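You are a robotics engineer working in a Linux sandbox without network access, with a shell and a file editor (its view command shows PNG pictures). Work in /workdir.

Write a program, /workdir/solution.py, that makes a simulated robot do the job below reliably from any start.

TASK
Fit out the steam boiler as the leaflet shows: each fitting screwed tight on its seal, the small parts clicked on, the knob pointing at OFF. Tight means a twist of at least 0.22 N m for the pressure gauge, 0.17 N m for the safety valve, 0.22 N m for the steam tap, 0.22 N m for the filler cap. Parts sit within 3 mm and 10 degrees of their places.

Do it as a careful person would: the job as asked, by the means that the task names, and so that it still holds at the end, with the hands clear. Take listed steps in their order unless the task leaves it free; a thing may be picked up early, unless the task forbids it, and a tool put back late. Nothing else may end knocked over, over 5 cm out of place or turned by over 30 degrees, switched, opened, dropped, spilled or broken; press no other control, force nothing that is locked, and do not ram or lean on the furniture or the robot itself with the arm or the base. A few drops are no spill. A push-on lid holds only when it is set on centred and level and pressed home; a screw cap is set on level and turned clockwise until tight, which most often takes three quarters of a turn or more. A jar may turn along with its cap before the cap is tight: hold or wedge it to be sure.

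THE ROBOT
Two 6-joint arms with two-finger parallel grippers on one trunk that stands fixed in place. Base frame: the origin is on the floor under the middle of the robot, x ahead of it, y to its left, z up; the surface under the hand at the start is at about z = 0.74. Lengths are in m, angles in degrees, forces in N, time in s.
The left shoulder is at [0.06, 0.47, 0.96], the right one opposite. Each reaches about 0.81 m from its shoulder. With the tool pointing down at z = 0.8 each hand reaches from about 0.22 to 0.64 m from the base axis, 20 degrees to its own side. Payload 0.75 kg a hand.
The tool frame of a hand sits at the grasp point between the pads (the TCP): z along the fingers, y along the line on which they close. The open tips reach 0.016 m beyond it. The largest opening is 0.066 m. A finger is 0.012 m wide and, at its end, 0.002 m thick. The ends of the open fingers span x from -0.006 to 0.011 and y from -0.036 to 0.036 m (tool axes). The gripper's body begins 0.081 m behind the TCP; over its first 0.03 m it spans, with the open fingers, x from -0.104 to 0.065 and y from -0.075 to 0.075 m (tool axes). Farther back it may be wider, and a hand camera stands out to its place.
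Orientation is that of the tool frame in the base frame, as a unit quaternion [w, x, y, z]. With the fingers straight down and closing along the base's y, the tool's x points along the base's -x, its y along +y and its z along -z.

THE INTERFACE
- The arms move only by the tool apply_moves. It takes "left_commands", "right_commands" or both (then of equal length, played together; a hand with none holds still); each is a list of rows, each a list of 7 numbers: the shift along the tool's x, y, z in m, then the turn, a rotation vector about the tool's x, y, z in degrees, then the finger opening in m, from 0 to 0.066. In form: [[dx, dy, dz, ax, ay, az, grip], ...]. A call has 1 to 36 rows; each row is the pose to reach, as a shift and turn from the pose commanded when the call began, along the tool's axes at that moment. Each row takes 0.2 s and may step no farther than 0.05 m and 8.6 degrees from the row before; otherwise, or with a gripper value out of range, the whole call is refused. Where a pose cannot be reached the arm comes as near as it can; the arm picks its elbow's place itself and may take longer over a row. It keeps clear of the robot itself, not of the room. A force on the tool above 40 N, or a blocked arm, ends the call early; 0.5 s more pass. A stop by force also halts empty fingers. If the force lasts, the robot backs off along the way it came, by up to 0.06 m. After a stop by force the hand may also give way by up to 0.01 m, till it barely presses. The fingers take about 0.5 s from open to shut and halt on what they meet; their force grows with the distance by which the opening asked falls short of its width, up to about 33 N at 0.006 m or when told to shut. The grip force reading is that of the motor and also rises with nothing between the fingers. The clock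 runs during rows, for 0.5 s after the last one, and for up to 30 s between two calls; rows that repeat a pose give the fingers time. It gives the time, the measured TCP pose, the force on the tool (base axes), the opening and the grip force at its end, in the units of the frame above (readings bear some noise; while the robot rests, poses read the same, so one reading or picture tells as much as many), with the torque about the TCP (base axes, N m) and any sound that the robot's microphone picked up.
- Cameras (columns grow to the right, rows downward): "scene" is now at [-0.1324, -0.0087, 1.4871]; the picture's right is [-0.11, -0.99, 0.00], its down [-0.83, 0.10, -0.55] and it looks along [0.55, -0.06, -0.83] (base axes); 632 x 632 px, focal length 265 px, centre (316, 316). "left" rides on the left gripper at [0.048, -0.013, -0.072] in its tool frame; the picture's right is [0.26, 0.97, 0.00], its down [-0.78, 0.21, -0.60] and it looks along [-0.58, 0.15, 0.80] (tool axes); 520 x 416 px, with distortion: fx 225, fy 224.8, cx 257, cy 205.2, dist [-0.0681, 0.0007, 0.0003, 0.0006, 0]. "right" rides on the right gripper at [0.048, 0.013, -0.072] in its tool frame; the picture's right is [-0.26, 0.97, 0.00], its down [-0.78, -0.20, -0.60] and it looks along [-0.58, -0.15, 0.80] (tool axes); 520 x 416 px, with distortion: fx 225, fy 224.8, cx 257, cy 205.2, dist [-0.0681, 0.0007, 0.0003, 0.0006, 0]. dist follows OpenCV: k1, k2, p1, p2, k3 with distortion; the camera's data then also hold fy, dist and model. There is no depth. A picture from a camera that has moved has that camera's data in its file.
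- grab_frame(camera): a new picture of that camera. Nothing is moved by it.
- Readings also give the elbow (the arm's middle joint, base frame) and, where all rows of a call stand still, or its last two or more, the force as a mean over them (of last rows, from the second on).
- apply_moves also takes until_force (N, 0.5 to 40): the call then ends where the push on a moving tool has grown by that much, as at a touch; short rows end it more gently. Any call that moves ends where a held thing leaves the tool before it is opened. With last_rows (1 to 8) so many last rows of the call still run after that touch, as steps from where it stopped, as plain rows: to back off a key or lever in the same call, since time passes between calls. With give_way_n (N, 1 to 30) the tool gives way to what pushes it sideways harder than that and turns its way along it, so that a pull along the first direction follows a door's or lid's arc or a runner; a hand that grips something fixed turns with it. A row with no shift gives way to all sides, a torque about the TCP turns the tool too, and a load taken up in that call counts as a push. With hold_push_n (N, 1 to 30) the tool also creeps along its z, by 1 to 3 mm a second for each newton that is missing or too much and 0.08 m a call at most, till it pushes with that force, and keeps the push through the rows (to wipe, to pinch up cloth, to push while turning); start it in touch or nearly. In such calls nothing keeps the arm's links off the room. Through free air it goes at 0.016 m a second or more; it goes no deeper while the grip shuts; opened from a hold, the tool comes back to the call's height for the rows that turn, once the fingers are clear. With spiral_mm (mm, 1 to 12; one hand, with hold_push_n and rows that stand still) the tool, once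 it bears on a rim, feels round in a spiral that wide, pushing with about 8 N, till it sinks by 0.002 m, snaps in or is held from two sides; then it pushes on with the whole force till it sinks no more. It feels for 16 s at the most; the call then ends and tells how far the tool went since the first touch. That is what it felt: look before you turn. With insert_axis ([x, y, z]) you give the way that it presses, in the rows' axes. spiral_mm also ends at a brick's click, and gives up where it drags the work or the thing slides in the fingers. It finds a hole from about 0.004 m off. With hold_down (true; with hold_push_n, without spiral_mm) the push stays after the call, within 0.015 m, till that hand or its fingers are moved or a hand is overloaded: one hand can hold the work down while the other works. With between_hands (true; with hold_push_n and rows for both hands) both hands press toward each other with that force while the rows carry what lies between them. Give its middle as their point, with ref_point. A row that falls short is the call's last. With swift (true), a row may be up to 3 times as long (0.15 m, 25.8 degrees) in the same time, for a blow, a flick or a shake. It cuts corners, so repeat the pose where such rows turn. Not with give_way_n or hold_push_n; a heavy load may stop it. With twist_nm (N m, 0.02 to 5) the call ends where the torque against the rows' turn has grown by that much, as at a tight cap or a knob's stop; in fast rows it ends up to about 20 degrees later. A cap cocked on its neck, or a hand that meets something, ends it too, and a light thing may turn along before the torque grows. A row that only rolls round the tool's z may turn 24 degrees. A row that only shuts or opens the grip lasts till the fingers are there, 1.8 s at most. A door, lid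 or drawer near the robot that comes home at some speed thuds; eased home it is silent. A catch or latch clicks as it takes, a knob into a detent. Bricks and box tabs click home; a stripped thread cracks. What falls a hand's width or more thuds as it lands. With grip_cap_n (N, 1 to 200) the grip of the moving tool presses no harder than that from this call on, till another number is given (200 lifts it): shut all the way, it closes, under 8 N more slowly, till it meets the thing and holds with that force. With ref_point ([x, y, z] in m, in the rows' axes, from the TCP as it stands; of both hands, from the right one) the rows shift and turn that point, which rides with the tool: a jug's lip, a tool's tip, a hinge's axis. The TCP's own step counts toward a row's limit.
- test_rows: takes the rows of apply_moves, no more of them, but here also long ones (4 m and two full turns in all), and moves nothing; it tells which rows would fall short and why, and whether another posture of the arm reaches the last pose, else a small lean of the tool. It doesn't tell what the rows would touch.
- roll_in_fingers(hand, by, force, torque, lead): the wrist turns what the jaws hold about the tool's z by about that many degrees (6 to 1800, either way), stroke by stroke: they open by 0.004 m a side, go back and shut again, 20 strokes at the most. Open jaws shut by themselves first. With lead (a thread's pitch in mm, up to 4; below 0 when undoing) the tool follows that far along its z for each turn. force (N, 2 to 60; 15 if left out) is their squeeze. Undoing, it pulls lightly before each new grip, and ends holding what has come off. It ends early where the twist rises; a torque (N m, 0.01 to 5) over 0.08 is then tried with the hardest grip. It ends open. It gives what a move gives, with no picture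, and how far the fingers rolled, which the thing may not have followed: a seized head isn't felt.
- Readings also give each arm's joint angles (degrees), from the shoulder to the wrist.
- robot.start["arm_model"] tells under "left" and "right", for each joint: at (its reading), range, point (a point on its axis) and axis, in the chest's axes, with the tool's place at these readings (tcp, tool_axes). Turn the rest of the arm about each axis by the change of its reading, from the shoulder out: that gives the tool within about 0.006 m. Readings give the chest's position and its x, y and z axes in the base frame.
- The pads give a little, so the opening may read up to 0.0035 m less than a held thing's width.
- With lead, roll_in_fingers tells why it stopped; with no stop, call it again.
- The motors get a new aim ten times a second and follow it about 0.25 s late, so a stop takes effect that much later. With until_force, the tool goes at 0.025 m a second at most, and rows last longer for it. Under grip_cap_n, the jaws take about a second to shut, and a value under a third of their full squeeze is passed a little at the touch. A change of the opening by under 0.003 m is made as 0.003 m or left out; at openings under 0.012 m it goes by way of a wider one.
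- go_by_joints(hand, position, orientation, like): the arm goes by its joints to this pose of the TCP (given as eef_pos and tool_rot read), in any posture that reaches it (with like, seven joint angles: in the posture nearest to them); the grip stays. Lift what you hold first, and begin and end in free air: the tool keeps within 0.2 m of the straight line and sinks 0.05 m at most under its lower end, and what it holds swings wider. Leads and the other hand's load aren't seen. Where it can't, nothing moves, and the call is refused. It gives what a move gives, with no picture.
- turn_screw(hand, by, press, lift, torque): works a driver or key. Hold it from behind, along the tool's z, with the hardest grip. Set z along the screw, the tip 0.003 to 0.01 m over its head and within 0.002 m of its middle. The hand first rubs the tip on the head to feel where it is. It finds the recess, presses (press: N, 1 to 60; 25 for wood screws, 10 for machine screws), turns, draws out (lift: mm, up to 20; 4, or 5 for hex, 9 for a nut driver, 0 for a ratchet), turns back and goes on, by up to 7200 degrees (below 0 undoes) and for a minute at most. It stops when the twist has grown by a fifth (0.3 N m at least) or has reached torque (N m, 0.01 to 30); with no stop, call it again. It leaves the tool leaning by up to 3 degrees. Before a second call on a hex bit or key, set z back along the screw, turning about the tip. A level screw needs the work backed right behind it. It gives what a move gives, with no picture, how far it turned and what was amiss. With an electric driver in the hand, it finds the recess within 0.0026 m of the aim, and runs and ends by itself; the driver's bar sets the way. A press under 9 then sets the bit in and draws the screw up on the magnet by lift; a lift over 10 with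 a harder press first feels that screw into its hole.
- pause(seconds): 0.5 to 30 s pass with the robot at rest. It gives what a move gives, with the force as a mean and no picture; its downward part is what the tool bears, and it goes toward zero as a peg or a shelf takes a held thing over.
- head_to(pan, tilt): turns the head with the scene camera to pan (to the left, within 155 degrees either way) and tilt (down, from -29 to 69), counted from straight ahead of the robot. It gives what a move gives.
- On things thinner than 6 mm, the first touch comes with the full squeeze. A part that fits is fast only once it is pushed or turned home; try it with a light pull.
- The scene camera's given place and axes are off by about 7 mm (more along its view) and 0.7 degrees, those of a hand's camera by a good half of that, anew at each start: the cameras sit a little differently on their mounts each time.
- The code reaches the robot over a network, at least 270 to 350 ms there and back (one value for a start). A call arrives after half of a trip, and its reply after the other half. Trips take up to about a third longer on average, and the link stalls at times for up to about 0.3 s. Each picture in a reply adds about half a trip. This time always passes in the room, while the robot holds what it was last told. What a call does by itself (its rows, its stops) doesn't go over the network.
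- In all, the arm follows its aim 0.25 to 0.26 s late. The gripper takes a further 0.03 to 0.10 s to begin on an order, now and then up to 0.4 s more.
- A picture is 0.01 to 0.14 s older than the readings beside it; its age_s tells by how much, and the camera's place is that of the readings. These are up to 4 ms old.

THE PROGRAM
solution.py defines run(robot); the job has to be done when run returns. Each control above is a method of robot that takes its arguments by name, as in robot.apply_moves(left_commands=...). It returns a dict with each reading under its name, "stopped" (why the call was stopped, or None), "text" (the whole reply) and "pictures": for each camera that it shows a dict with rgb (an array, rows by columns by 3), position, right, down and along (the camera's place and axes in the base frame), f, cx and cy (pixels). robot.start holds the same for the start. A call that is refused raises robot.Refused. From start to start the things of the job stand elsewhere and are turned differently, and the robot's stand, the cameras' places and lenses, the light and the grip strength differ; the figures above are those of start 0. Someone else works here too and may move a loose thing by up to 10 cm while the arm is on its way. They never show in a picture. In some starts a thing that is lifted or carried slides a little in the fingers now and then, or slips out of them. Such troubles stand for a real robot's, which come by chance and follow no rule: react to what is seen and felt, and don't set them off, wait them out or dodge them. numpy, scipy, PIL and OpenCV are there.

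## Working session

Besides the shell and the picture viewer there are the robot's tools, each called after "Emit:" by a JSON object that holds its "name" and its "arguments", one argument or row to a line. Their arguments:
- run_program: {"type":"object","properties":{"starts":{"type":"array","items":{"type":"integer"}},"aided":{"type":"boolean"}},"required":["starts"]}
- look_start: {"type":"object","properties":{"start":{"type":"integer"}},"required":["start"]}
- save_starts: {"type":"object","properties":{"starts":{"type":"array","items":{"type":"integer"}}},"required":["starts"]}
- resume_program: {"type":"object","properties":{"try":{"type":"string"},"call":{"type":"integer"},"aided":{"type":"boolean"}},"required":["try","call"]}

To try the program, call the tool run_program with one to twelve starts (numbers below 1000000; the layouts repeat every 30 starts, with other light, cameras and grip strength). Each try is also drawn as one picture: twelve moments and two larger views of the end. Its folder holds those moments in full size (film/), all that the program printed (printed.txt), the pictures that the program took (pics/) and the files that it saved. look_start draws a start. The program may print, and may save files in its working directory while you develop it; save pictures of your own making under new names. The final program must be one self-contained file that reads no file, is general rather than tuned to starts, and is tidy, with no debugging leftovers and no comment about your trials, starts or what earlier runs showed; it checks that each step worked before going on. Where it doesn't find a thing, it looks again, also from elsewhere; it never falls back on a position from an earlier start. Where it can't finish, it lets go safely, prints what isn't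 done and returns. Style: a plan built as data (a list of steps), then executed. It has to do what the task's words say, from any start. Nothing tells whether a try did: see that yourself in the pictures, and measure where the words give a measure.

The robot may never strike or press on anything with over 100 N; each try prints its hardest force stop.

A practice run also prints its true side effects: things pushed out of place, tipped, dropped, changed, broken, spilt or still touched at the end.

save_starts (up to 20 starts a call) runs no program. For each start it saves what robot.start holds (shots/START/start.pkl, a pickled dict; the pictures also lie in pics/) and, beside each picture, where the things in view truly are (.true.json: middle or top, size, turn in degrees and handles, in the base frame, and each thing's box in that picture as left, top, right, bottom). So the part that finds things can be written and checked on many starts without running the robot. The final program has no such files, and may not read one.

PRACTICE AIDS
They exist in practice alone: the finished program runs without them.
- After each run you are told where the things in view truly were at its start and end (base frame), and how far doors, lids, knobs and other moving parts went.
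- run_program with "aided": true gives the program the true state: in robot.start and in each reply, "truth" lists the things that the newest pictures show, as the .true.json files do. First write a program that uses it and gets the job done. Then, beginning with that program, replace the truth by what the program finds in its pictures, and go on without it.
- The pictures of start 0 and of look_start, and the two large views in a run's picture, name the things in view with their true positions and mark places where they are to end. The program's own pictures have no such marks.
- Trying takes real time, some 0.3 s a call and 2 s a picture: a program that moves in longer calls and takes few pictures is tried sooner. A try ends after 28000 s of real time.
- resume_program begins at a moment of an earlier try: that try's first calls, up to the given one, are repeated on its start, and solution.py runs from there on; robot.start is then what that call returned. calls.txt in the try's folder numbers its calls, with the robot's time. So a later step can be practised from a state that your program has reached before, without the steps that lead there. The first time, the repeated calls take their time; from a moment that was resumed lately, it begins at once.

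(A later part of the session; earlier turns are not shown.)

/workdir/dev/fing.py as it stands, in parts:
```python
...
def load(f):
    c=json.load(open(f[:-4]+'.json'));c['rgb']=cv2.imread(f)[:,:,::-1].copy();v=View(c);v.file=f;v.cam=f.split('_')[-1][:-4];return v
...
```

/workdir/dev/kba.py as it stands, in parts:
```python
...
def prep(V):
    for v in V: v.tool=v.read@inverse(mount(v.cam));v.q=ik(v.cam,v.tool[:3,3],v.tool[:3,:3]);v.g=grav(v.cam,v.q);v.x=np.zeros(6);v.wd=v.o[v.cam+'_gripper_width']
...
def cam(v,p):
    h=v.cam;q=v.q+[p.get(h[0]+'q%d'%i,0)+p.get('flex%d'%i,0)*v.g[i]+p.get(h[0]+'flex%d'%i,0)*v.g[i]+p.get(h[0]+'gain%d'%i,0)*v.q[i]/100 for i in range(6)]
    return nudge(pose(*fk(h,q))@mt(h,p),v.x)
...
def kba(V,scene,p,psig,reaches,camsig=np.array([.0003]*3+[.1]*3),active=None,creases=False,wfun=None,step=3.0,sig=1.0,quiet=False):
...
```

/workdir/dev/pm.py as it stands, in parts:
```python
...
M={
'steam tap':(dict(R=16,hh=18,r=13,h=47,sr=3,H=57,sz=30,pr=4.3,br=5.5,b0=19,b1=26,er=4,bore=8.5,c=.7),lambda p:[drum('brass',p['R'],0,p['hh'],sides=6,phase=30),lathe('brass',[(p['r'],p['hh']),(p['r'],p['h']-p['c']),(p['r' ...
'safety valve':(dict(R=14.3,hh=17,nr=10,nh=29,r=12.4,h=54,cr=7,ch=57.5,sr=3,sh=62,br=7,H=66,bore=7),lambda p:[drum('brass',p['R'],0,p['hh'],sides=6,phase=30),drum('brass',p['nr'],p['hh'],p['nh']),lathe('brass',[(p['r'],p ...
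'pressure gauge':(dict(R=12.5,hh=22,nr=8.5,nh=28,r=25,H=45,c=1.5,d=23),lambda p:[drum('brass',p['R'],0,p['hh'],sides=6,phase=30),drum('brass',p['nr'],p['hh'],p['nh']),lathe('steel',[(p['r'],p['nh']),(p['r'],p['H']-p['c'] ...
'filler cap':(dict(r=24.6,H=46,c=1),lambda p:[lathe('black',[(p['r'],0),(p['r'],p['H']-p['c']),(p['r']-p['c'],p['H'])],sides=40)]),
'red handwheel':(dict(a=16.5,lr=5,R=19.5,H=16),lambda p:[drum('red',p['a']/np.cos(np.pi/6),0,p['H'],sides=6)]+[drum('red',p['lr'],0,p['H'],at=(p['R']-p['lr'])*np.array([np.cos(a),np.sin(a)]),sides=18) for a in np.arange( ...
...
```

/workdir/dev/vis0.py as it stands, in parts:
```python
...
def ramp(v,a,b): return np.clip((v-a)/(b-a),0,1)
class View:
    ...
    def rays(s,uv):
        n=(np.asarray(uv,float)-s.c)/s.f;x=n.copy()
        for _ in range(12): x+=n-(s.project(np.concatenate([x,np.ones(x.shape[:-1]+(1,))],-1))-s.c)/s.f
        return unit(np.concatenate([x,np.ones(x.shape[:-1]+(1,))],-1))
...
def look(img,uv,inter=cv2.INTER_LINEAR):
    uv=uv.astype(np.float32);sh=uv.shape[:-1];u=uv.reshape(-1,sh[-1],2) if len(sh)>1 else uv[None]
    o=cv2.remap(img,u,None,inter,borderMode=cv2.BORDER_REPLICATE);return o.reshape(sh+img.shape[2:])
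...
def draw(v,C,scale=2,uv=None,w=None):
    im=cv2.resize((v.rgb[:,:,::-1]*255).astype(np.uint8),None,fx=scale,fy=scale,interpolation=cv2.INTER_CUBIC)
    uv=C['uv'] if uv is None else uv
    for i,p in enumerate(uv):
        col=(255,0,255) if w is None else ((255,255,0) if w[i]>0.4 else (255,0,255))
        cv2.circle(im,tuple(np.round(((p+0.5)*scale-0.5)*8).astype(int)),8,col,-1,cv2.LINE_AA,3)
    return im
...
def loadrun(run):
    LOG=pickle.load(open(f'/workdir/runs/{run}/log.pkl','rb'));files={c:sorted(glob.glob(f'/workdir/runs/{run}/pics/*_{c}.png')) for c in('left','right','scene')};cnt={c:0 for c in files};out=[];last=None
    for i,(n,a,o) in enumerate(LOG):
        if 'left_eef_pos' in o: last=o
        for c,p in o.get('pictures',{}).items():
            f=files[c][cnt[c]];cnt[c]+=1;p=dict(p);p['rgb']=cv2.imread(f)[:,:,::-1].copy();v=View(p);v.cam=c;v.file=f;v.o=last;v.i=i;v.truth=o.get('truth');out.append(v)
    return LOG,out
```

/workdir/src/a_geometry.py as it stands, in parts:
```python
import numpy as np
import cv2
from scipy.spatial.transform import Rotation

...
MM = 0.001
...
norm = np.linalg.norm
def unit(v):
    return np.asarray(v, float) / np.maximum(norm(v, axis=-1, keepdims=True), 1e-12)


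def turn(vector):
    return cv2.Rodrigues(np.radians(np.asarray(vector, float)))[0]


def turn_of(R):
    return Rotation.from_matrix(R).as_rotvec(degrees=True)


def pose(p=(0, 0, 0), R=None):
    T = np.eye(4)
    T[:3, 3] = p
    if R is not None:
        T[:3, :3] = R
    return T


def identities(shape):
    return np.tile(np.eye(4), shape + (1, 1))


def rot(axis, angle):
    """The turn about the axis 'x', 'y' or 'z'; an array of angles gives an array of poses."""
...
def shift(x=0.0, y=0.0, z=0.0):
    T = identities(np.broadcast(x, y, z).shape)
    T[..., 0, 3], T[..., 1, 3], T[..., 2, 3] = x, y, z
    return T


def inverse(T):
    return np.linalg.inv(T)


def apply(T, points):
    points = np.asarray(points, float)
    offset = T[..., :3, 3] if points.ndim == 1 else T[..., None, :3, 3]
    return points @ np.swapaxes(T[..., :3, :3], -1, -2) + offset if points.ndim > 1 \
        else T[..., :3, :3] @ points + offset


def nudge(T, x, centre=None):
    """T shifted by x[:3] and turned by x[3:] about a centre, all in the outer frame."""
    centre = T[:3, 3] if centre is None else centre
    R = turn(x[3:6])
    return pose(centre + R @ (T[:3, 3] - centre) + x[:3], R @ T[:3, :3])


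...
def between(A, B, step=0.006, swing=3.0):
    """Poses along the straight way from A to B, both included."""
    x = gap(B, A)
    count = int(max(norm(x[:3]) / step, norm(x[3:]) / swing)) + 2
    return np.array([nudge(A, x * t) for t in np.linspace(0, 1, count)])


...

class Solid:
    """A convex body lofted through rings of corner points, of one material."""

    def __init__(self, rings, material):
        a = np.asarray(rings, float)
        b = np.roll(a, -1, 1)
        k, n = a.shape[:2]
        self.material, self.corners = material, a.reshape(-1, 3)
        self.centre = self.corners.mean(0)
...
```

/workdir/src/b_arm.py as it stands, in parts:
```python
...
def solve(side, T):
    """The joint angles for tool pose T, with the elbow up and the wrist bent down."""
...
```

View /workdir/dev/m2.png

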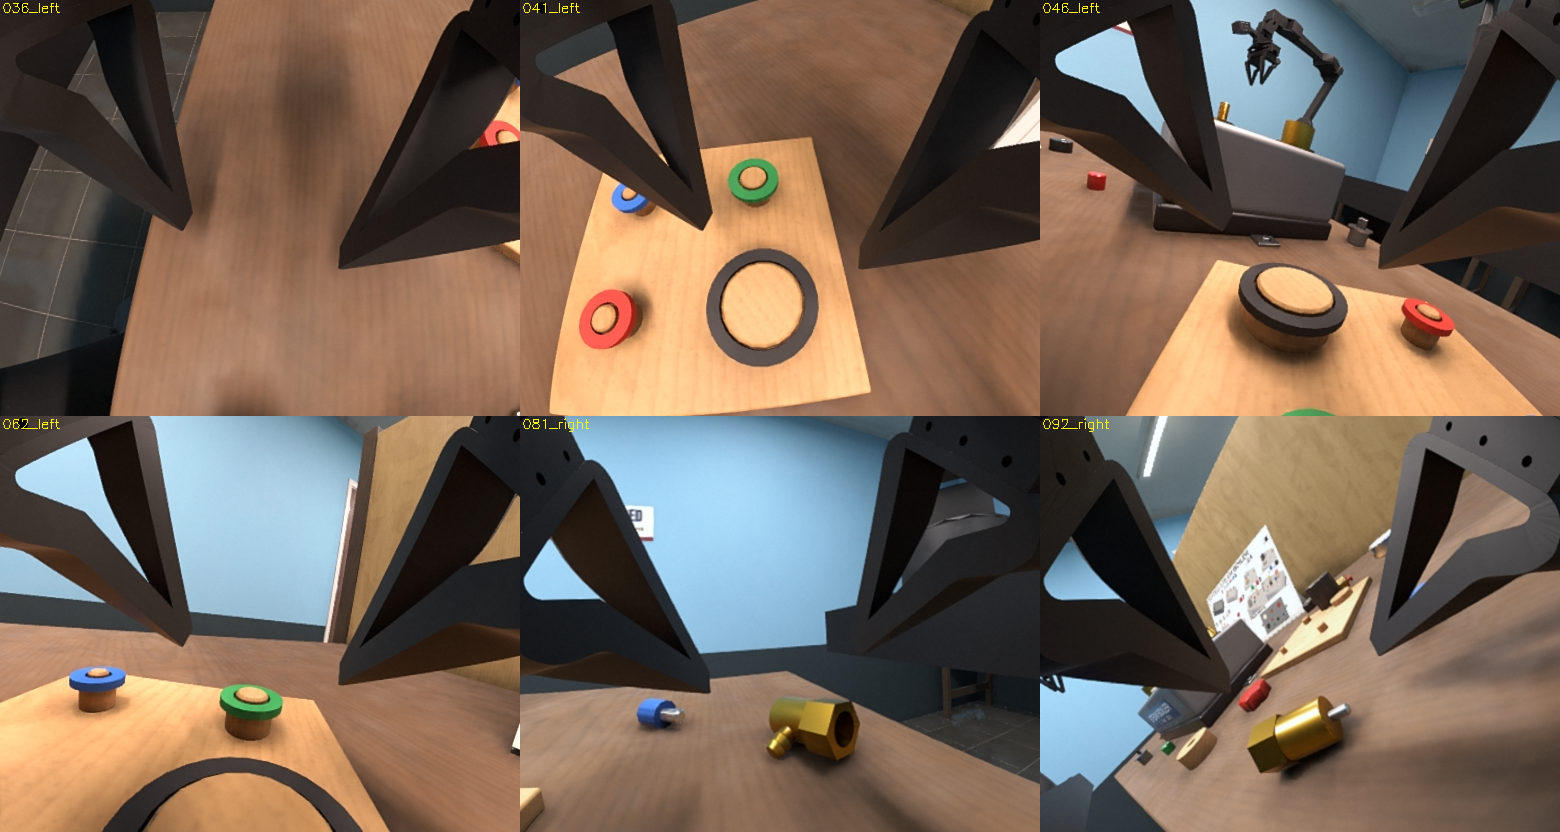

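```bash
cd /workdir; python3 - <<'E'
s=open('src/a_geometry.py').read()
i=s.index('class Solid:')
head=s[:i].rstrip()+'\n'
head=head.replace('from scipy.spatial.transform import Rotation','from scipy.spatial import ConvexHull\nfrom scipy.spatial.transform import Rotation')
head=head.replace('''def turn(vector):
    return cv2.Rodrigues(np.radians(np.asarray(vector, float)))[0]
''','''def ramp(value, low, high):
    return np.clip((value - low) / (high - low), 0, 1)


def turn(vector):
    return Rotation.from_rotvec(np.radians(vector)).as_matrix()
''')
head=head.replace('''    centre = T[:3, 3] if centre is None else centre
    R = turn(x[3:6])
    return pose(centre + R @ (T[:3, 3] - centre) + x[:3], R @ T[:3, :3])
''','''    x = np.asarray(x, float)
    centre = T[:3, 3] if centre is None else centre
    move = identities(x.shape[:-1])
    move[..., :3, :3] = turn(x[..., 3:6])
    move[..., :3, 3] = centre + x[..., :3] - move[..., :3, :3] @ centre
    return move @ T
''')
head=head.replace('''    return np.array([nudge(A, x * t) for t in np.linspace(0, 1, count)])
''','''    return nudge(A, np.linspace(0, 1, count)[:, None] * x)
''')
head=head.replace('''    offset = T[..., :3, 3] if points.ndim == 1 else T[..., None, :3, 3]
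    return points @ np.swapaxes(T[..., :3, :3], -1, -2) + offset if points.ndim > 1 \\
        else T[..., :3, :3] @ points + offset
''','''    if points.ndim == 1:
        return T[..., :3, :3] @ points + T[..., :3, 3]
    return points @ np.swapaxes(T[..., :3, :3], -1, -2) + T[..., None, :3, 3]
''')
open('src/a_geometry.py','w').write(head)
E
cat > src/d_solids.py <<'E'


# ---------------------------------------------------------------------------- shapes, as cameras see them

RED, GREEN, BLUE, BRASS, STEEL, BLACK, WHITE, WOOD, HOLE, NOTHING = range(10)


class Solid:
    """A convex body of one material, lofted through rings of corner points."""

    def __init__(self, rings, material):
        a = np.asarray(rings, float)
        b = np.roll(a, -1, 1)
        count, sides = a.shape[:2]
        self.material, self.corners = material, a.reshape(-1, 3)
        self.centre = self.corners.mean(0)
        self.radius = norm(self.corners - self.centre, axis=1).max()
        caps = [np.cross(a[i], b[i]).sum(0) for i in (0, -1)]
        normals = unit(np.vstack([np.cross(b[1:] - a[:-1], a[1:] - b[:-1]).reshape(-1, 3), caps]))
        on_face = np.vstack([((a[1:] + b[:-1]) / 2).reshape(-1, 3), a[0, 0], a[-1, 0]])
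        self.normals = normals * np.sign(((on_face - self.centre) * normals).sum(1))[:, None]
        self.offsets = (self.normals * on_face).sum(1)
        walls = np.arange((count - 1) * sides).reshape(count - 1, sides)
        bands = np.vstack([np.full(sides, walls.size), walls, np.full(sides, walls.size + 1)])
        self.start = np.vstack([a.reshape(-1, 3), a[:-1].reshape(-1, 3)])
        self.end = np.vstack([b.reshape(-1, 3), a[1:].reshape(-1, 3)])
        self.faces = np.c_[np.r_[bands[:-1].ravel(), walls.ravel()],
                           np.r_[bands[1:].ravel(), np.roll(walls, 1, 1).ravel()]]

    def hit(self, eye, rays):
        """Distance along each unit ray to this solid, infinite where the ray misses it."""
        slope = rays @ self.normals.T + 1e-12
        t = (self.offsets - self.normals @ eye) / slope
        enter = np.where(slope < 0, t, -np.inf).max(1)
        leave = np.where(slope > 0, t, np.inf).min(1)
        return np.where((enter < leave) & (enter > 0), enter, np.inf)

    def outline(self, eye):
        """Start, end and outward direction of the edges that bound this solid as seen from the eye."""
        front = self.normals @ eye > self.offsets
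        edges = front[self.faces[:, 0]] != front[self.faces[:, 1]]
        return self.start[edges], self.end[edges], self.normals[self.faces[edges]].sum(1)


def lathe(material, profile, at=(0, 0), sides=24, phase=0.0, frame=None):
    """A turned solid from (radius, height) pairs in mm; with few sides, a prism."""
    angles = np.radians(phase + np.arange(sides) * 360 / sides)
    grow = 1 + 3.3 / sides ** 2 if sides > 10 else 1.0
    rings = np.array([np.c_[at[0] + r * grow * np.cos(angles), at[1] + r * grow * np.sin(angles),
                            np.full(sides, z)] for r, z in profile]) * MM
    return Solid(rings if frame is None else apply(frame, rings.reshape(-1, 3)).reshape(rings.shape), material)


def drum(material, radius, low, high, chamfer=0.0, **placing):
    top = [(radius, high - chamfer), (radius - chamfer, high)] if chamfer else [(radius, high)]
    return lathe(material, [(radius, low)] + top, **placing)


def loft(material, *sections):
    """A solid through rectangles, each given as (x span, y span, height) in mm."""
    return Solid(np.array([[(x[0], y[0], z), (x[1], y[0], z), (x[1], y[1], z), (x[0], y[1], z)]
                           for x, y, z in sections]) * MM, material)


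def block(material, x, y, z):
    return loft(material, (x, y, z[0]), (x, y, z[1]))


def ring(material, inner, outer, height, pieces=18):
    """The pieces of a flat ring, from sizes in mm."""
    angles = np.linspace(0, 2 * np.pi, pieces + 1)
    spokes = np.c_[np.cos(angles), np.sin(angles), 0 * angles] * (1 + 3.3 / pieces ** 2)
    return [Solid((np.array([inner * a, outer * a, outer * b, inner * b]) + [[[0, 0, 0]], [[0, 0, height]]]) * MM,
                  material) for a, b in zip(spokes, spokes[1:])]


def within_cone(centres, radii, rays):
    """Which balls each ray from the origin passes through: one row for a ball."""
    along = np.maximum(centres @ rays.T, 0)
    return (centres ** 2).sum(-1)[..., None] - along ** 2 < np.square(radii)[..., None]


class Shape:
    """Solids that move as one."""

    def __init__(self, *solids):
        self.solids = solids
        self.centres = np.array([solid.centre for solid in solids])
        self.radii = np.array([solid.radius for solid in solids])
        self.corners = np.vstack([solid.corners for solid in solids])
        self.centre = (self.corners.min(0) + self.corners.max(0)) / 2
        self.radius = norm(self.corners - self.centre, axis=1).max()

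    @cached_property
    def skin(self):
        """Points spread evenly over the open faces, with their normals and materials."""
        rng, samples = np.random.default_rng(0), []
        hulls = [ConvexHull(solid.corners) for solid in self.solids]
        density = 420 / sum(hull.area for hull in hulls)
        for solid, hull in zip(self.solids, hulls):
            a, b, c = np.moveaxis(solid.corners[hull.simplices], 1, 0)
            areas = np.cumsum(norm(np.cross(b - a, c - a), axis=1)) / 2 * density
            faces = np.searchsorted(areas, np.arange(rng.random(), areas[-1]))
            points = np.einsum('nk,nkd->nd', rng.dirichlet([1, 1, 1], len(faces)), solid.corners[hull.simplices[faces]])
            samples.append(np.c_[points, hull.equations[faces, :3], np.full(len(faces), solid.material)])
        samples = np.vstack(samples)
        outside = samples[:, :3] + 0.02 * MM * samples[:, 3:6]
        buried = np.any([(outside @ solid.normals.T < solid.offsets).all(1) for solid in self.solids], 0)
        return samples[~buried, :3], samples[~buried, 3:6], samples[~buried, 6].astype(int)


def cast(bodies, rays):
    """Distance and material of what each ray meets first; bodies are (shape, pose in the camera's frame)."""
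    distance, material = np.full(len(rays), np.inf), np.full(len(rays), NOTHING)
    for shape, T in bodies:
        near = np.flatnonzero(within_cone(apply(T, shape.centre), shape.radius, rays))
        if not len(near):
            continue
        eye, local = -T[:3, 3] @ T[:3, :3], rays[near] @ T[:3, :3]
        for solid, passes in zip(shape.solids, within_cone(shape.centres - eye, shape.radii, local)):
            if passes.any():
                t, which = solid.hit(eye, local[passes]), near[passes]
                closer = t < distance[which]
                distance[which[closer]], material[which[closer]] = t[closer], solid.material
    return distance, material
E
sed -i 's/^import numpy as np$/from functools import cached_property\n\nimport cv2\nimport numpy as np/; 0,/^import cv2$/! {/^import cv2$/d}' src/a_geometry.py; head -12 src/a_geometry.py; cat runs/010_start0/pics/041_left.json; echo; python3 -c "
import pickle;s=pickle.load(open('shots/0/start.pkl','rb'));print({k:(v if k!='rgb' else v.shape) for k,v in s['pictures']['scene'].items()});print(s.keys())"; grep -n "joints allow" -r runs/010_start0/log.pkl -a | head -2 | cut -c1-300
```

```text
from functools import cached_property

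import cv2
import numpy as np
import cv2
from scipy.spatial import ConvexHull
from scipy.spatial.transform import Rotation

# ---------------------------------------------------------------------------- rigid geometry
# Poses are 4x4 matrices, lengths are in metres and angles in degrees.

MM = 0.001
{"position": [0.4959, 0.2692, 0.8831], "right": [-0.8592, 0.5115, 0.0049], "down": [0.4628, 0.7733, 0.4335], "along": [0.218, 0.3747, -0.9011], "f": 225.0, "cx": 257.0, "cy": 205.2, "fy": 224.8, "dist": [-0.0681, 0.0007, 0.0003, 0.0006, 0], "model": "radial", "age_s": 0.04}
{'position': array([-0.1324, -0.0087,  1.4871]), 'right': array([-0.1144, -0.9934,  0.    ]), 'down': array([-0.8274,  0.0953, -0.5534]), 'along': array([ 0.5498, -0.0633, -0.8329]), 'f': 265.0, 'cx': 316.0, 'cy': 316.0, 'age_s': 0.046, 'rgb': (632, 632, 3)}
dict_keys(['stopped', 'text', 'time', 'left_eef_pos', 'left_tool_rot', 'left_contact_force', 'left_ft_torque', 'left_gripper_width', 'left_grasp_force', 'left_joint angles', 'left_elbow', 'right_eef_pos', 'right_tool_rot', 'right_contact_force', 'right_ft_torque', 'right_gripper_width', 'right_grasp_force', 'right_joint angles', 'right_elbow', 'chest position', 'chest axes', 'head pan, tilt', 'pictures', 'arm_model'])
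141:left joints allow a turn about the tool's z of: [270.0, -70.0]
147:=p��G�PbM���e�right_contact_force�]�(G@%G@333333G@ffffffe�right_ft_torque�]�(G��z�G�{G?�333333G��z�G�{e�right_gripper_width�G?����C�]�right_grasp_force�G?��������right_joint angles�]�(G@'������G�4L�����GG@[�33333GG@Vy�����G?�333333e�right_elbow�]�(G?��,<���G�޸Q�
```

```bash
cd /workdir; sed -i '5d' src/a_geometry.py; sed -i 's/^RED, GREEN, BLUE, BRASS, STEEL, BLACK, WHITE, WOOD, HOLE, NOTHING = range(10)/RED, GREEN, BLUE, BRASS, STEEL, GREY, BLACK, WHITE, WOOD, HOLE, NOTHING = range(11)/' src/d_solids.py
cat > src/e_vision.py <<'E'


# ---------------------------------------------------------------------------- fitting shapes to pictures

def material_maps(rgb):
    """For each material, how much each pixel looks like it, from 0 to 1."""
    r, g, b = np.moveaxis(cv2.GaussianBlur(rgb, (0, 0), 0.7), 2, 0)
    high, low = np.maximum(np.maximum(r, g), b), np.minimum(np.minimum(r, g), b)
    scale = high + 0.06
    red = ramp((r - g - np.maximum(g - b, 0)) / scale, 0.18, 0.36)
    brass = ramp((g - b - 0.5 * np.abs(r - g)) / scale, 0.2, 0.36)
    colourless = ramp((high - low + 0.5 * (r - b)) / scale, 0.42, 0.24)
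    brown = ramp((r - b) / scale, 0.15, 0.3) * (1 - red) * (1 - brass) * (r > g)
    level = np.quantile(r[brown > 0.9], 0.5) if (brown > 0.9).any() else 0.5
    level = np.clip(level, 0.38, 0.62)
    grey = colourless * ramp(high, 0.13, 0.24)
    maps = {RED: red, GREEN: ramp((g - np.maximum(r, b)) / scale, 0.05, 0.22), BLUE: ramp((b - r) / scale, 0.25, 0.45),
            BRASS: brass, STEEL: grey, GREY: grey, BLACK: colourless * ramp(high, 0.6, 0.4),
            WHITE: colourless * ramp(low, 0.5, 0.72), WOOD: brown * ramp(r / level, 1.25, 1.5), HOLE: 0 * r,
            NOTHING: brown}
    return np.array([maps[material] for material in range(NOTHING + 1)], np.float32)


class View:
    """One picture and the lens that took it."""

    def __init__(self, picture):
        self.rgb = picture['rgb'].astype(np.float32) / 255
        self.size = np.array(self.rgb.shape[1::-1])
        self.focal = np.array([picture['f'], picture.get('fy', picture['f'])])
        self.middle = np.array([picture['cx'], picture['cy']])
        self.distortion = picture.get('dist', np.zeros(5))
        r, g, b = np.moveaxis(self.rgb, 2, 0)
        self.tones = np.dstack([(r + g + b) / 3, r - g, (r + g) / 2 - b])
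        self.maps = material_maps(self.rgb)

    def project(self, points):
        x, y = np.moveaxis(points[..., :2] / np.maximum(points[..., 2:], 1e-3), -1, 0)
        k1, k2, p1, p2 = self.distortion[:4]
        square = np.minimum(x * x + y * y, 3.6)
        radial = 1 + square * (k1 + k2 * square)
        return np.stack([x * radial + 2 * p1 * x * y + p2 * (square + 2 * x * x),
                         y * radial + 2 * p2 * x * y + p1 * (square + 2 * y * y)], -1) * self.focal + self.middle

    def rays(self, pixels):
        rays = np.c_[(pixels - self.middle) / self.focal, np.ones(len(pixels))]
        for _ in range(8):
            rays[:, :2] += (pixels - self.project(rays)) / self.focal
        return unit(rays)

    def contains(self, pixels, border=4):
        return ((pixels > border) & (pixels < self.size - 1 - border)).all(-1)

    def cells(self, pixels, cell=1):
        """Row and column indices of the cells that hold these pixels."""
        index = ((np.clip(pixels, 0, self.size - 1) + 0.5) / cell).astype(int)
        return index[..., 1], index[..., 0]

    def likeness(self, materials, pixels):
        return self.maps[(materials, *self.cells(pixels))]


class Backdrop:
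    """What the known bodies hide in a view, and which colours they account for."""
    CELL = 4

    def __init__(self, view, bodies):
        columns, rows = -(-view.size // self.CELL)
        pixels = (np.mgrid[:rows, :columns][::-1].reshape(2, -1).T + 0.5) * self.CELL - 0.5
        distance, material = (a.reshape(rows, columns) for a in cast(bodies, view.rays(pixels)))
        self.view, self.distance = view, distance
        colourless = (STEEL, GREY, BLACK, WHITE)
        self.fresh = np.array([cv2.erode((~np.isin(material, colourless if kind in colourless else kind))
                                         .astype(np.float32), np.ones((3, 3))) for kind in range(NOTHING + 1)])

    def evidence(self, points, materials):
        """For points in the camera's frame: whether each would show, and whether its material shows there."""
        pixels = self.view.project(points)
        cells = self.view.cells(pixels, self.CELL)
        shows = self.view.contains(pixels) & (self.distance[cells] > norm(points, axis=-1) * 0.95 - 0.004)
        return shows * self.fresh[(materials, *cells)], self.view.likeness(materials, pixels)

    def overlap(self, shape, poses):
        """How well the shape, at each pose, covers pixels of its own colours: 1 at best, 0 where unseen."""
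        points, normals, materials = shape.skin
        points = apply(poses, points)
        facing = np.maximum(-(normals @ np.swapaxes(poses[:, :3, :3], 1, 2) * unit(points)).sum(-1), 0)
        shows, likeness = self.evidence(points, materials)
        return (facing * shows * (likeness - 0.35) / 0.65).sum(1) / (facing.sum(1) + 1e-9)


def search(score, covariance, rounds=5, count=300):
    """The parameters that score best, found by sampling ever closer about the best so far."""
    rng = np.random.default_rng(0)
    root = np.linalg.cholesky(covariance)
    best, spread = np.zeros(len(root)), np.eye(len(root))
    for _ in range(rounds):
        samples = np.vstack([best, best + rng.normal(size=(count, len(root))) @ np.linalg.cholesky(spread).T])
        scores = score(samples @ root.T) - 0.004 * (samples ** 2).sum(1)
        elite = samples[np.argsort(-scores)[:count // 12]]
        best, spread = elite[0], 0.9 * np.cov(elite.T) + 0.1 * spread
    return root @ best, scores.max()


class Outline:
    """The open outline of a shape in a view, and the picture's edges that lie nearest to it."""

    def __init__(self, view, shape, T, others, reach):
        eye = -T[:3, 3] @ T[:3, :3]
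        edges = [solid.outline(eye) for solid in shape.solids]
        inner = np.repeat([solid.material for solid in shape.solids], [len(edge[0]) for edge in edges])
        start, end, outward = (np.vstack(column) for column in zip(*edges))
        start, end, outward = apply(T, start), apply(T, end), outward @ T[:3, :3].T
        lengths = norm(np.cross(unit(start), unit(end)), axis=1) * view.focal[0]
        marks = np.arange(1.0, lengths.sum(), max(2.5, lengths.sum() / 700))
        i = np.searchsorted(np.cumsum(lengths), marks)
        points = end[i] + ((np.cumsum(lengths)[i] - marks) / lengths[i])[:, None] * (start - end)[i]
        framed = view.contains(view.project(points)) & (points[:, 2] > 0.55 * norm(points[:, :2], axis=1))
        points, i = points[framed], i[framed]
        side = unit(np.cross(points, (end - start)[i]))
        side *= np.sign((side * outward[i]).sum(1) + 1e-12)[:, None] / view.focal[0]
        rays = np.vstack([unit(unit(points) + k * side) for k in (-1.5, 0.3, 1.5)])
        distance, material = (a.reshape(3, -1) for a in cast([(shape, T)] + others, rays))
        depth = norm(points, axis=1)
        open_ = (material[0] == inner[i]) & (material[2] != inner[i]) & (material[1] == material[2]) \
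            & (distance[1] > depth - 0.0015) & (distance[2] > depth - 0.006)
        self.points, self.count = points[open_], open_.sum()
        if self.count:
            self.match(view, unit(end - start)[i][open_], side[open_], inner[i][open_], material[2][open_], reach)

    def match(self, view, tangent, side, inner, outer, reach):
        pixels = view.project(self.points)
        along = unit(view.project(self.points + 1e-4 * tangent) - pixels)
        across = along[:, ::-1] * [1, -1]
        across *= np.sign(((view.project(self.points + 0.02 * side) - pixels) * across).sum(1))[:, None]
        steps = np.arange(-reach - 2, reach + 2.01, 0.5)
        line = pixels[:, None] + steps[:, None] * across[:, None]
        tones = sum(cv2.remap(view.tones, (line + k * along[:, None]).astype(np.float32), None, cv2.INTER_CUBIC,
                              borderMode=cv2.BORDER_REPLICATE) for k in (-0.8, 0, 0.8)) / 3
        slope = norm(tones[:, 2:] - tones[:, :-2], axis=2)
        before, here, after = slope[:, 2:-4], slope[:, 3:-3], slope[:, 4:-2]
        fall = [maps[:, :-8] - maps[:, 8:] for maps in (view.likeness(m[:, None], line) for m in (inner, outer))]
        contrast = np.clip(np.maximum(fall[0], 0.5 * (fall[0] - fall[1])), 0, 1)
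        merit = here / (here + 0.08) * (0.4 + 0.6 * contrast) * np.exp(-0.5 * (steps[4:-4] / (0.8 * reach)) ** 2)
        merit *= (here >= before) & (here > after)
        best = np.arange(self.count), merit.argmax(1)
        a, b, c = before[best], here[best], after[best]
        self.offset = steps[4:-4][best[1]] + 0.25 * np.clip((a - c) / (a - 2 * b + c - 1e-9), -2, 2)
        self.weight = (merit[best] > 0) * b ** 2 / (b ** 2 + 0.04 ** 2) * (0.4 + 0.6 * contrast[best])
        moves = [np.broadcast_to(axis, self.points.shape) for axis in np.eye(3)]
        moves += [np.radians(np.cross(axis, self.points)) for axis in np.eye(3)]
        self.rates = np.stack([((view.project(self.points + 1e-6 * move) - pixels) * across).sum(1) * 1e6
                               for move in moves], 1)

    @property
    def support(self):
        """How many points of the outline lie on an edge of the right colours."""
        return (self.weight * np.exp(-(self.offset / 1.2) ** 2)).sum() if self.count else 0.0


VIEW_DOUBT = np.diag([0.15 * MM] * 3 + [0.07] * 3) ** 2


def fit(targets, covariance, x=None, reaches=(6, 5, 4, 3, 2, 2)):
    """Moves parameters till outlines lie on edges. A target is (view, shape, place, other bodies), where
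    place(x) is the shape's pose in that view. Returns the parameters, their covariance and the outlines."""
    prior = np.linalg.inv(covariance)
    x = np.zeros(len(prior)) if x is None else x
    probe = np.sqrt(np.diag(covariance)) * 1e-3
    for reach in reaches:
        outlines, terms = [], []
        for view, shape, place, others in targets:
            poses = place(np.vstack([x, x + np.diag(probe)]))
            outlines.append(Outline(view, shape, poses[0], others, reach))
            if outlines[-1].count > 5:
                moves = poses[1:] @ inverse(poses[0])
                terms.append((outlines[-1], np.c_[moves[:, :3, 3], turn_of(moves[:, :3, :3])].T / probe))
        twists = [np.zeros(6) for _ in terms]
        for width in (0.8, 0.5, 0.35, 0.3):
            information, pull, sums = prior.copy(), -prior @ x, []
            for (outline, chain), twist in zip(terms, twists):
                weight = outline.weight / (1 + ((outline.rates @ twist - outline.offset) / (width * reach)) ** 2) ** 2
                H, g = outline.rates.T @ (weight[:, None] * outline.rates), outline.rates.T @ (weight * outline.offset)
                soften = np.linalg.inv(np.eye(6) + H @ VIEW_DOUBT)
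                sums.append((soften @ H, soften @ g))
                information += chain.T @ sums[-1][0] @ chain
                pull += chain.T @ sums[-1][1]
            step = np.linalg.solve(information, pull)
            twists = [chain @ step + VIEW_DOUBT @ (g - H @ chain @ step) for (_, chain), (H, g) in zip(terms, sums)]
        x = x + step
    return x, np.linalg.inv(information), outlines


def agreement(outlines):
    """The share of the outlines that the pictures bear out."""
    return sum(outline.support for outline in outlines) / (sum(outline.count for outline in outlines) + 10)


def vary(T, centre, x):
    """T turned about its own z by x[6], then nudged by x[:6] about a centre given in its own frame."""
    return nudge(T, x[..., :6], apply(T, centre)) @ rot('z', x[..., 6])
E
cat > dev/lib.py <<'E'
import sys,glob,pickle,json,time
exec(''.join(open(f).read() for f in sorted(glob.glob('/workdir/src/[a-y]_*.py'))))
np.set_printoptions(precision=2,suppress=True,linewidth=200)
def getlog(run): return pickle.load(open(f'/workdir/runs/{run}/log.pkl','rb'))
def things_of(t): return {a['name']:a for a in (t.get('things',[]) if isinstance(t,dict) else t or [])}
def pics(run):
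    """(index in log, camera, picture dict, last reading, truth)"""
    LOG=getlog(run);files={c:sorted(glob.glob(f'/workdir/runs/{run}/pics/*_{c}.png')) for c in('left','right','scene')};cnt={c:0 for c in files};out=[];last=None
    for i,(n,a,o) in enumerate(LOG):
        if 'left_eef_pos' in o: last=o
        for c,p in o.get('pictures',{}).items():
            f=files[c][cnt[c]];cnt[c]+=1;p=dict(p);p['rgb']=cv2.imread(f)[:,:,::-1].copy();p['file']=f;out.append((i,c,p,last,things_of(o.get('truth'))))
    return LOG,out
def overlay(v,outs,scale=3,crop=True,size=256,flip=True):
    im=cv2.resize((v.rgb[:,:,::-1]*255).astype(np.uint8),None,fx=scale,fy=scale,interpolation=cv2.INTER_CUBIC);U=[]
    for o in outs:
        if not o.count: continue
        uv=v.project(o.points);U.append(uv)
        for p,g in zip(uv,o.weight*(np.abs(o.offset)<0.8)): cv2.circle(im,tuple(np.round(((p+0.5)*scale-0.5)*8).astype(int)),7,(255,255,0) if g>0.25 else (255,0,255),-1,cv2.LINE_AA,3)
    if crop and U:
        U=np.vstack(U);a,b=U.min(0),U.max(0);m=((a+b)/2*scale).astype(int)+900;r=min(int(max((b-a).max(),20)*scale*.62),890);im=cv2.copyMakeBorder(im,900,900,900,900,0)[m[1]-r:m[1]+r,m[0]-r:m[0]+r]
    if crop: im=cv2.resize(im,(size,size),interpolation=cv2.INTER_AREA)
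    return np.ascontiguousarray(im[::-1,::-1] if flip else im)
def sheet(ims,cols,out='/workdir/dev/m.png'):
    ims=list(ims)
    while len(ims)%cols: ims.append(ims[0]*0)
    cv2.imwrite(out,np.vstack([np.hstack(ims[i:i+cols]) for i in range(0,len(ims),cols)]))
E
cd dev; python3 - <<'E'
from lib import *
LOG,P=pics('009_start1');ims=[]
col={RED:(0,0,255),GREEN:(0,255,0),BLUE:(255,0,0),BRASS:(0,220,255),WOOD:(60,120,200)}
for i,c,p,o,t in [P[k] for k in (3,8,9,15,16,13)]:
    if c=='scene': p['rgb']=p['rgb'][60:476,56:576]
    v=View(p);m=sum(v.maps[k][:,:,None]*np.array(c) for k,c in col.items())+v.maps[STEEL][:,:,None]*np.array([90,90,90])+v.maps[BLACK][:,:,None]*np.array([90,0,90])+v.maps[WHITE][:,:,None]*160
    ims.append(np.vstack([p['rgb'][:,:,::-1],np.clip(m,0,255).astype(np.uint8)]))
sheet([cv2.resize(i,None,fx=.62,fy=.62,interpolation=cv2.INTER_AREA) for i in ims[:5]],5)
E
```

```text
(no output)
```

View /workdir/dev/m.png

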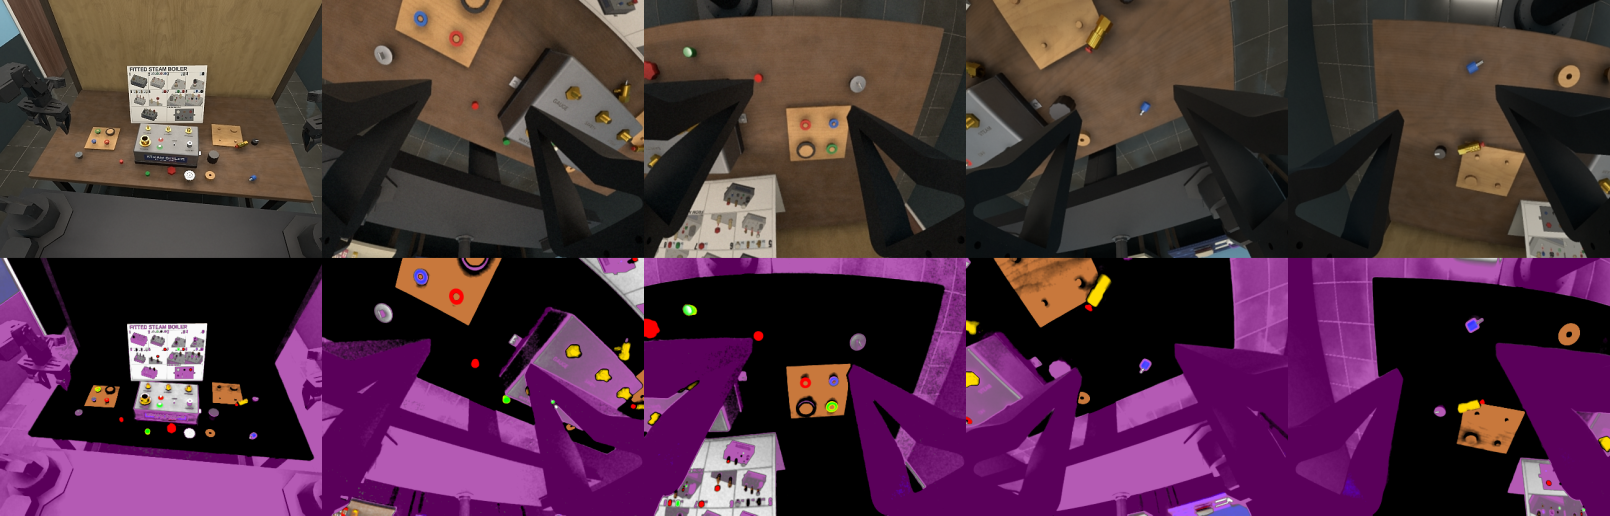

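```bash
cd /workdir/dev; cat > t10.py <<'E'
from pm import *
pa=pickle.load(open('p8.pkl','rb'));LOG,V=loadrun('010_start0');VA=[v for v in V if v.i>0 and v.cam!='scene'];prep(VA);V=[v for v in VA if LOG[v.i+1][0]=='note:part'];ims=[]
def crops(W,k=5):
    for v in W[:k]:
        if v.C is None: continue
        a,b=v.C['uv'].min(0),v.C['uv'].max(0);m=((a+b)/2*4).astype(int);r=min(int((b-a).max()*2.3),900);im=cv2.copyMakeBorder(draw(v,v.C,4,w=(np.abs(v.r)<.6)*v.wt),900,900,900,900,0)
        ims.append(cv2.resize(im[m[1]-r+900:m[1]+r+900,m[0]-r+900:m[0]+r+900][::-1,::-1],(300,300),interpolation=cv2.INTER_AREA))
n='steam tap';p0,f=M[n];W=[v for v in V if LOG[v.i+1][1]['name']==n];c=np.array([306-2.6,-402,751-1.]);H=57
place=lambda p:shift(p['X']*MM,p['Y']*MM,p['Z']*MM)@rot(z=p['yaw'])@rot(y=p['tilt'])@rot(x=p['side'])@rot(z=p['spin'])@shift(z=-H/2*MM)
best=[];S=f(p0);rng=np.random.default_rng(0)
from scipy.optimize import minimize
def sc(x):
    p=dict(X=x[0],Y=x[1],Z=x[2],yaw=x[3],tilt=95,side=0,spin=x[4]);T=place(p);s=0
    for v in W:
        Tc=inverse(cam(v,pa))@T
        for so in S:
            if so.material=='brass': s+=look(v.mat('brass'),v.project(apply(Tc,so.centre+(so.corners-so.centre)*0.9))).mean()*(2 if so.radius>.01 else 1)
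            if so.material=='steel': s+=look(v.mat('grey'),v.project(apply(Tc,so.centre+(so.corners-so.centre)*0.5))).mean()
    return -s
R=[minimize(sc,x0,method='Nelder-Mead',options=dict(initial_simplex=np.vstack([x0,x0+np.diag([4,4,3,15,20])]),maxfev=120)) for yaw in range(0,360,45) for sp in(-60,60) for x0 in [np.r_[c,yaw,sp]]]
x=min(R,key=lambda r:r.fun).x;print(x)
p={**pa,**p0,**dict(X=x[0],Y=x[1],Z=x[2],yaw=x[3],tilt=95,side=0,spin=x[4])};ps={'X':3,'Y':3,'Z':3,'spin':15,'tilt':3,'yaw':8}
sc=lambda p:[(f(p),place(p))]
p=kba(W,sc,p,ps,(9,8,7,6),quiet=True)
p=kba(W,sc,p,{**ps,**{k:(.01 if k=='H' else .3 if k in('c','sc') else 1.5) for k in p0}},(6,5,4,3,3,2.5,2,2),camsig=np.array([.0003]*3+[.1]*3),step=2.0);crops(W)
def ringS(m,ri,ro,z0,z1,at,n=24):
    a=np.linspace(0,2*np.pi,n+1);u=np.c_[np.cos(a),np.sin(a)]*(1+3.3/n**2)
    return [Solid(np.array([[[*(at+r*w),z] for r,w in((ri,u0),(ro,u0),(ro,u1),(ri,u1))] for z in(z0,z1)])*MM,m) for u0,u1 in zip(u,u[1:])]
W=[v for v in V if 'seal' in LOG[v.i+1][1]['name']]
p0=dict(X=473-2.6,Y=329,Z=738.5,yaw=62,bh=10,hx=80,hy=80,z0=22,th=4,pt=28)
for k,(x,y,ro,ri) in dict(k=(-35,-35,26,20),g=(35,-35,15,9),b=(35,40,12,5.6),r=(-35,40,13.5,7.2)).items(): p0.update({k+'x':x,k+'y':y,k+'o':ro,k+'i':ri,k+'p':ri-1,k+'s':ri+2})
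def sb(p):
    S=[block('wood',(-p['hx'],p['hx']),(-p['hy'],p['hy']),(0,p['bh']))]
    for k,m in zip('kgbr',('black','green','blue','red')):
        at=np.array([p[k+'x'],p[k+'y']]);S+=ringS(m,p[k+'i'],p[k+'o'],p['z0'],p['z0']+p['th'],at)+[drum('peg',p[k+'s'],p['bh'],p['z0'],at=at),drum('peg',p[k+'p'],p['z0'],p['pt'],at=at)]
    return [(S,shift(p['X']*MM,p['Y']*MM,p['Z']*MM)@rot(z=p['yaw']))]
p=kba(W,sb,{**pa,**p0},{'X':3,'Y':3,'Z':3,'yaw':3},(9,7,5),quiet=True)
p=kba(W,sb,p,{k:(.1 if k in('bh',) else 1.5) for k in p0},(6,4,3,2,2));crops(W)
while len(ims)%5: ims.append(ims[0]*0)
cv2.imwrite('m.png',np.vstack([np.hstack(ims[i:i+5]) for i in range(0,len(ims),5)]))
E
time python3 t10.py
```

```text
[ 308.96  -399.496  753.644  268.699  -94.952]
n 495 med 2.184 inl 0.23 nudge [0.267 0.137 0.272 0.037 0.081 0.041]
n 723 med 0.738 inl 0.48 nudge [0.053 0.024 0.068 0.009 0.019 0.008]
X=309.49, Y=-398.08(0.4), Z=755.73(0.3), spin=-96.52(1.1), tilt=99.93(0.4), yaw=267.55(0.4), R=15.48, hh=18.38(0.6), r=13.04, h=45.87(0.4), sr=1.59, H=57.00, sz=29.83(0.5), pr=3.12(0.3), br=5.27(0.6), b0=18.88(0.9), b1=25.47(0.6), er=2.84(0.6), bore=8.79, c=0.73(0.3)
n 2340 med 0.389 inl 0.74 nudge [0.286 0.424 0.447 0.04  0.122 0.094]
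n 2379 med 0.146 inl 0.96 nudge [0.163 0.206 0.175 0.03  0.094 0.067]
X=469.48, Y=329.21, Z=736.29, yaw=62.17, bh=10.00, hx=79.49, hy=79.43, z0=22.09, th=4.16, pt=27.58, kx=-34.89, ky=-34.85, ko=25.67, ki=19.59, kp=18.10, ks=21.67, gx=35.16, gy=-34.93, go=15.01, gi=9.05, gp=7.66, gs=11.23, bx=35.22, by=40.02, bo=11.70, bi=5.54, bp=4.00(0.3), bs=7.90, rx=-34.99, ry=40.18, ro=13.33, ri=7.24, rp=5.65, rs=9.52
real	0m10.956s
user	0m10.718s
sys	0m0.409s
```

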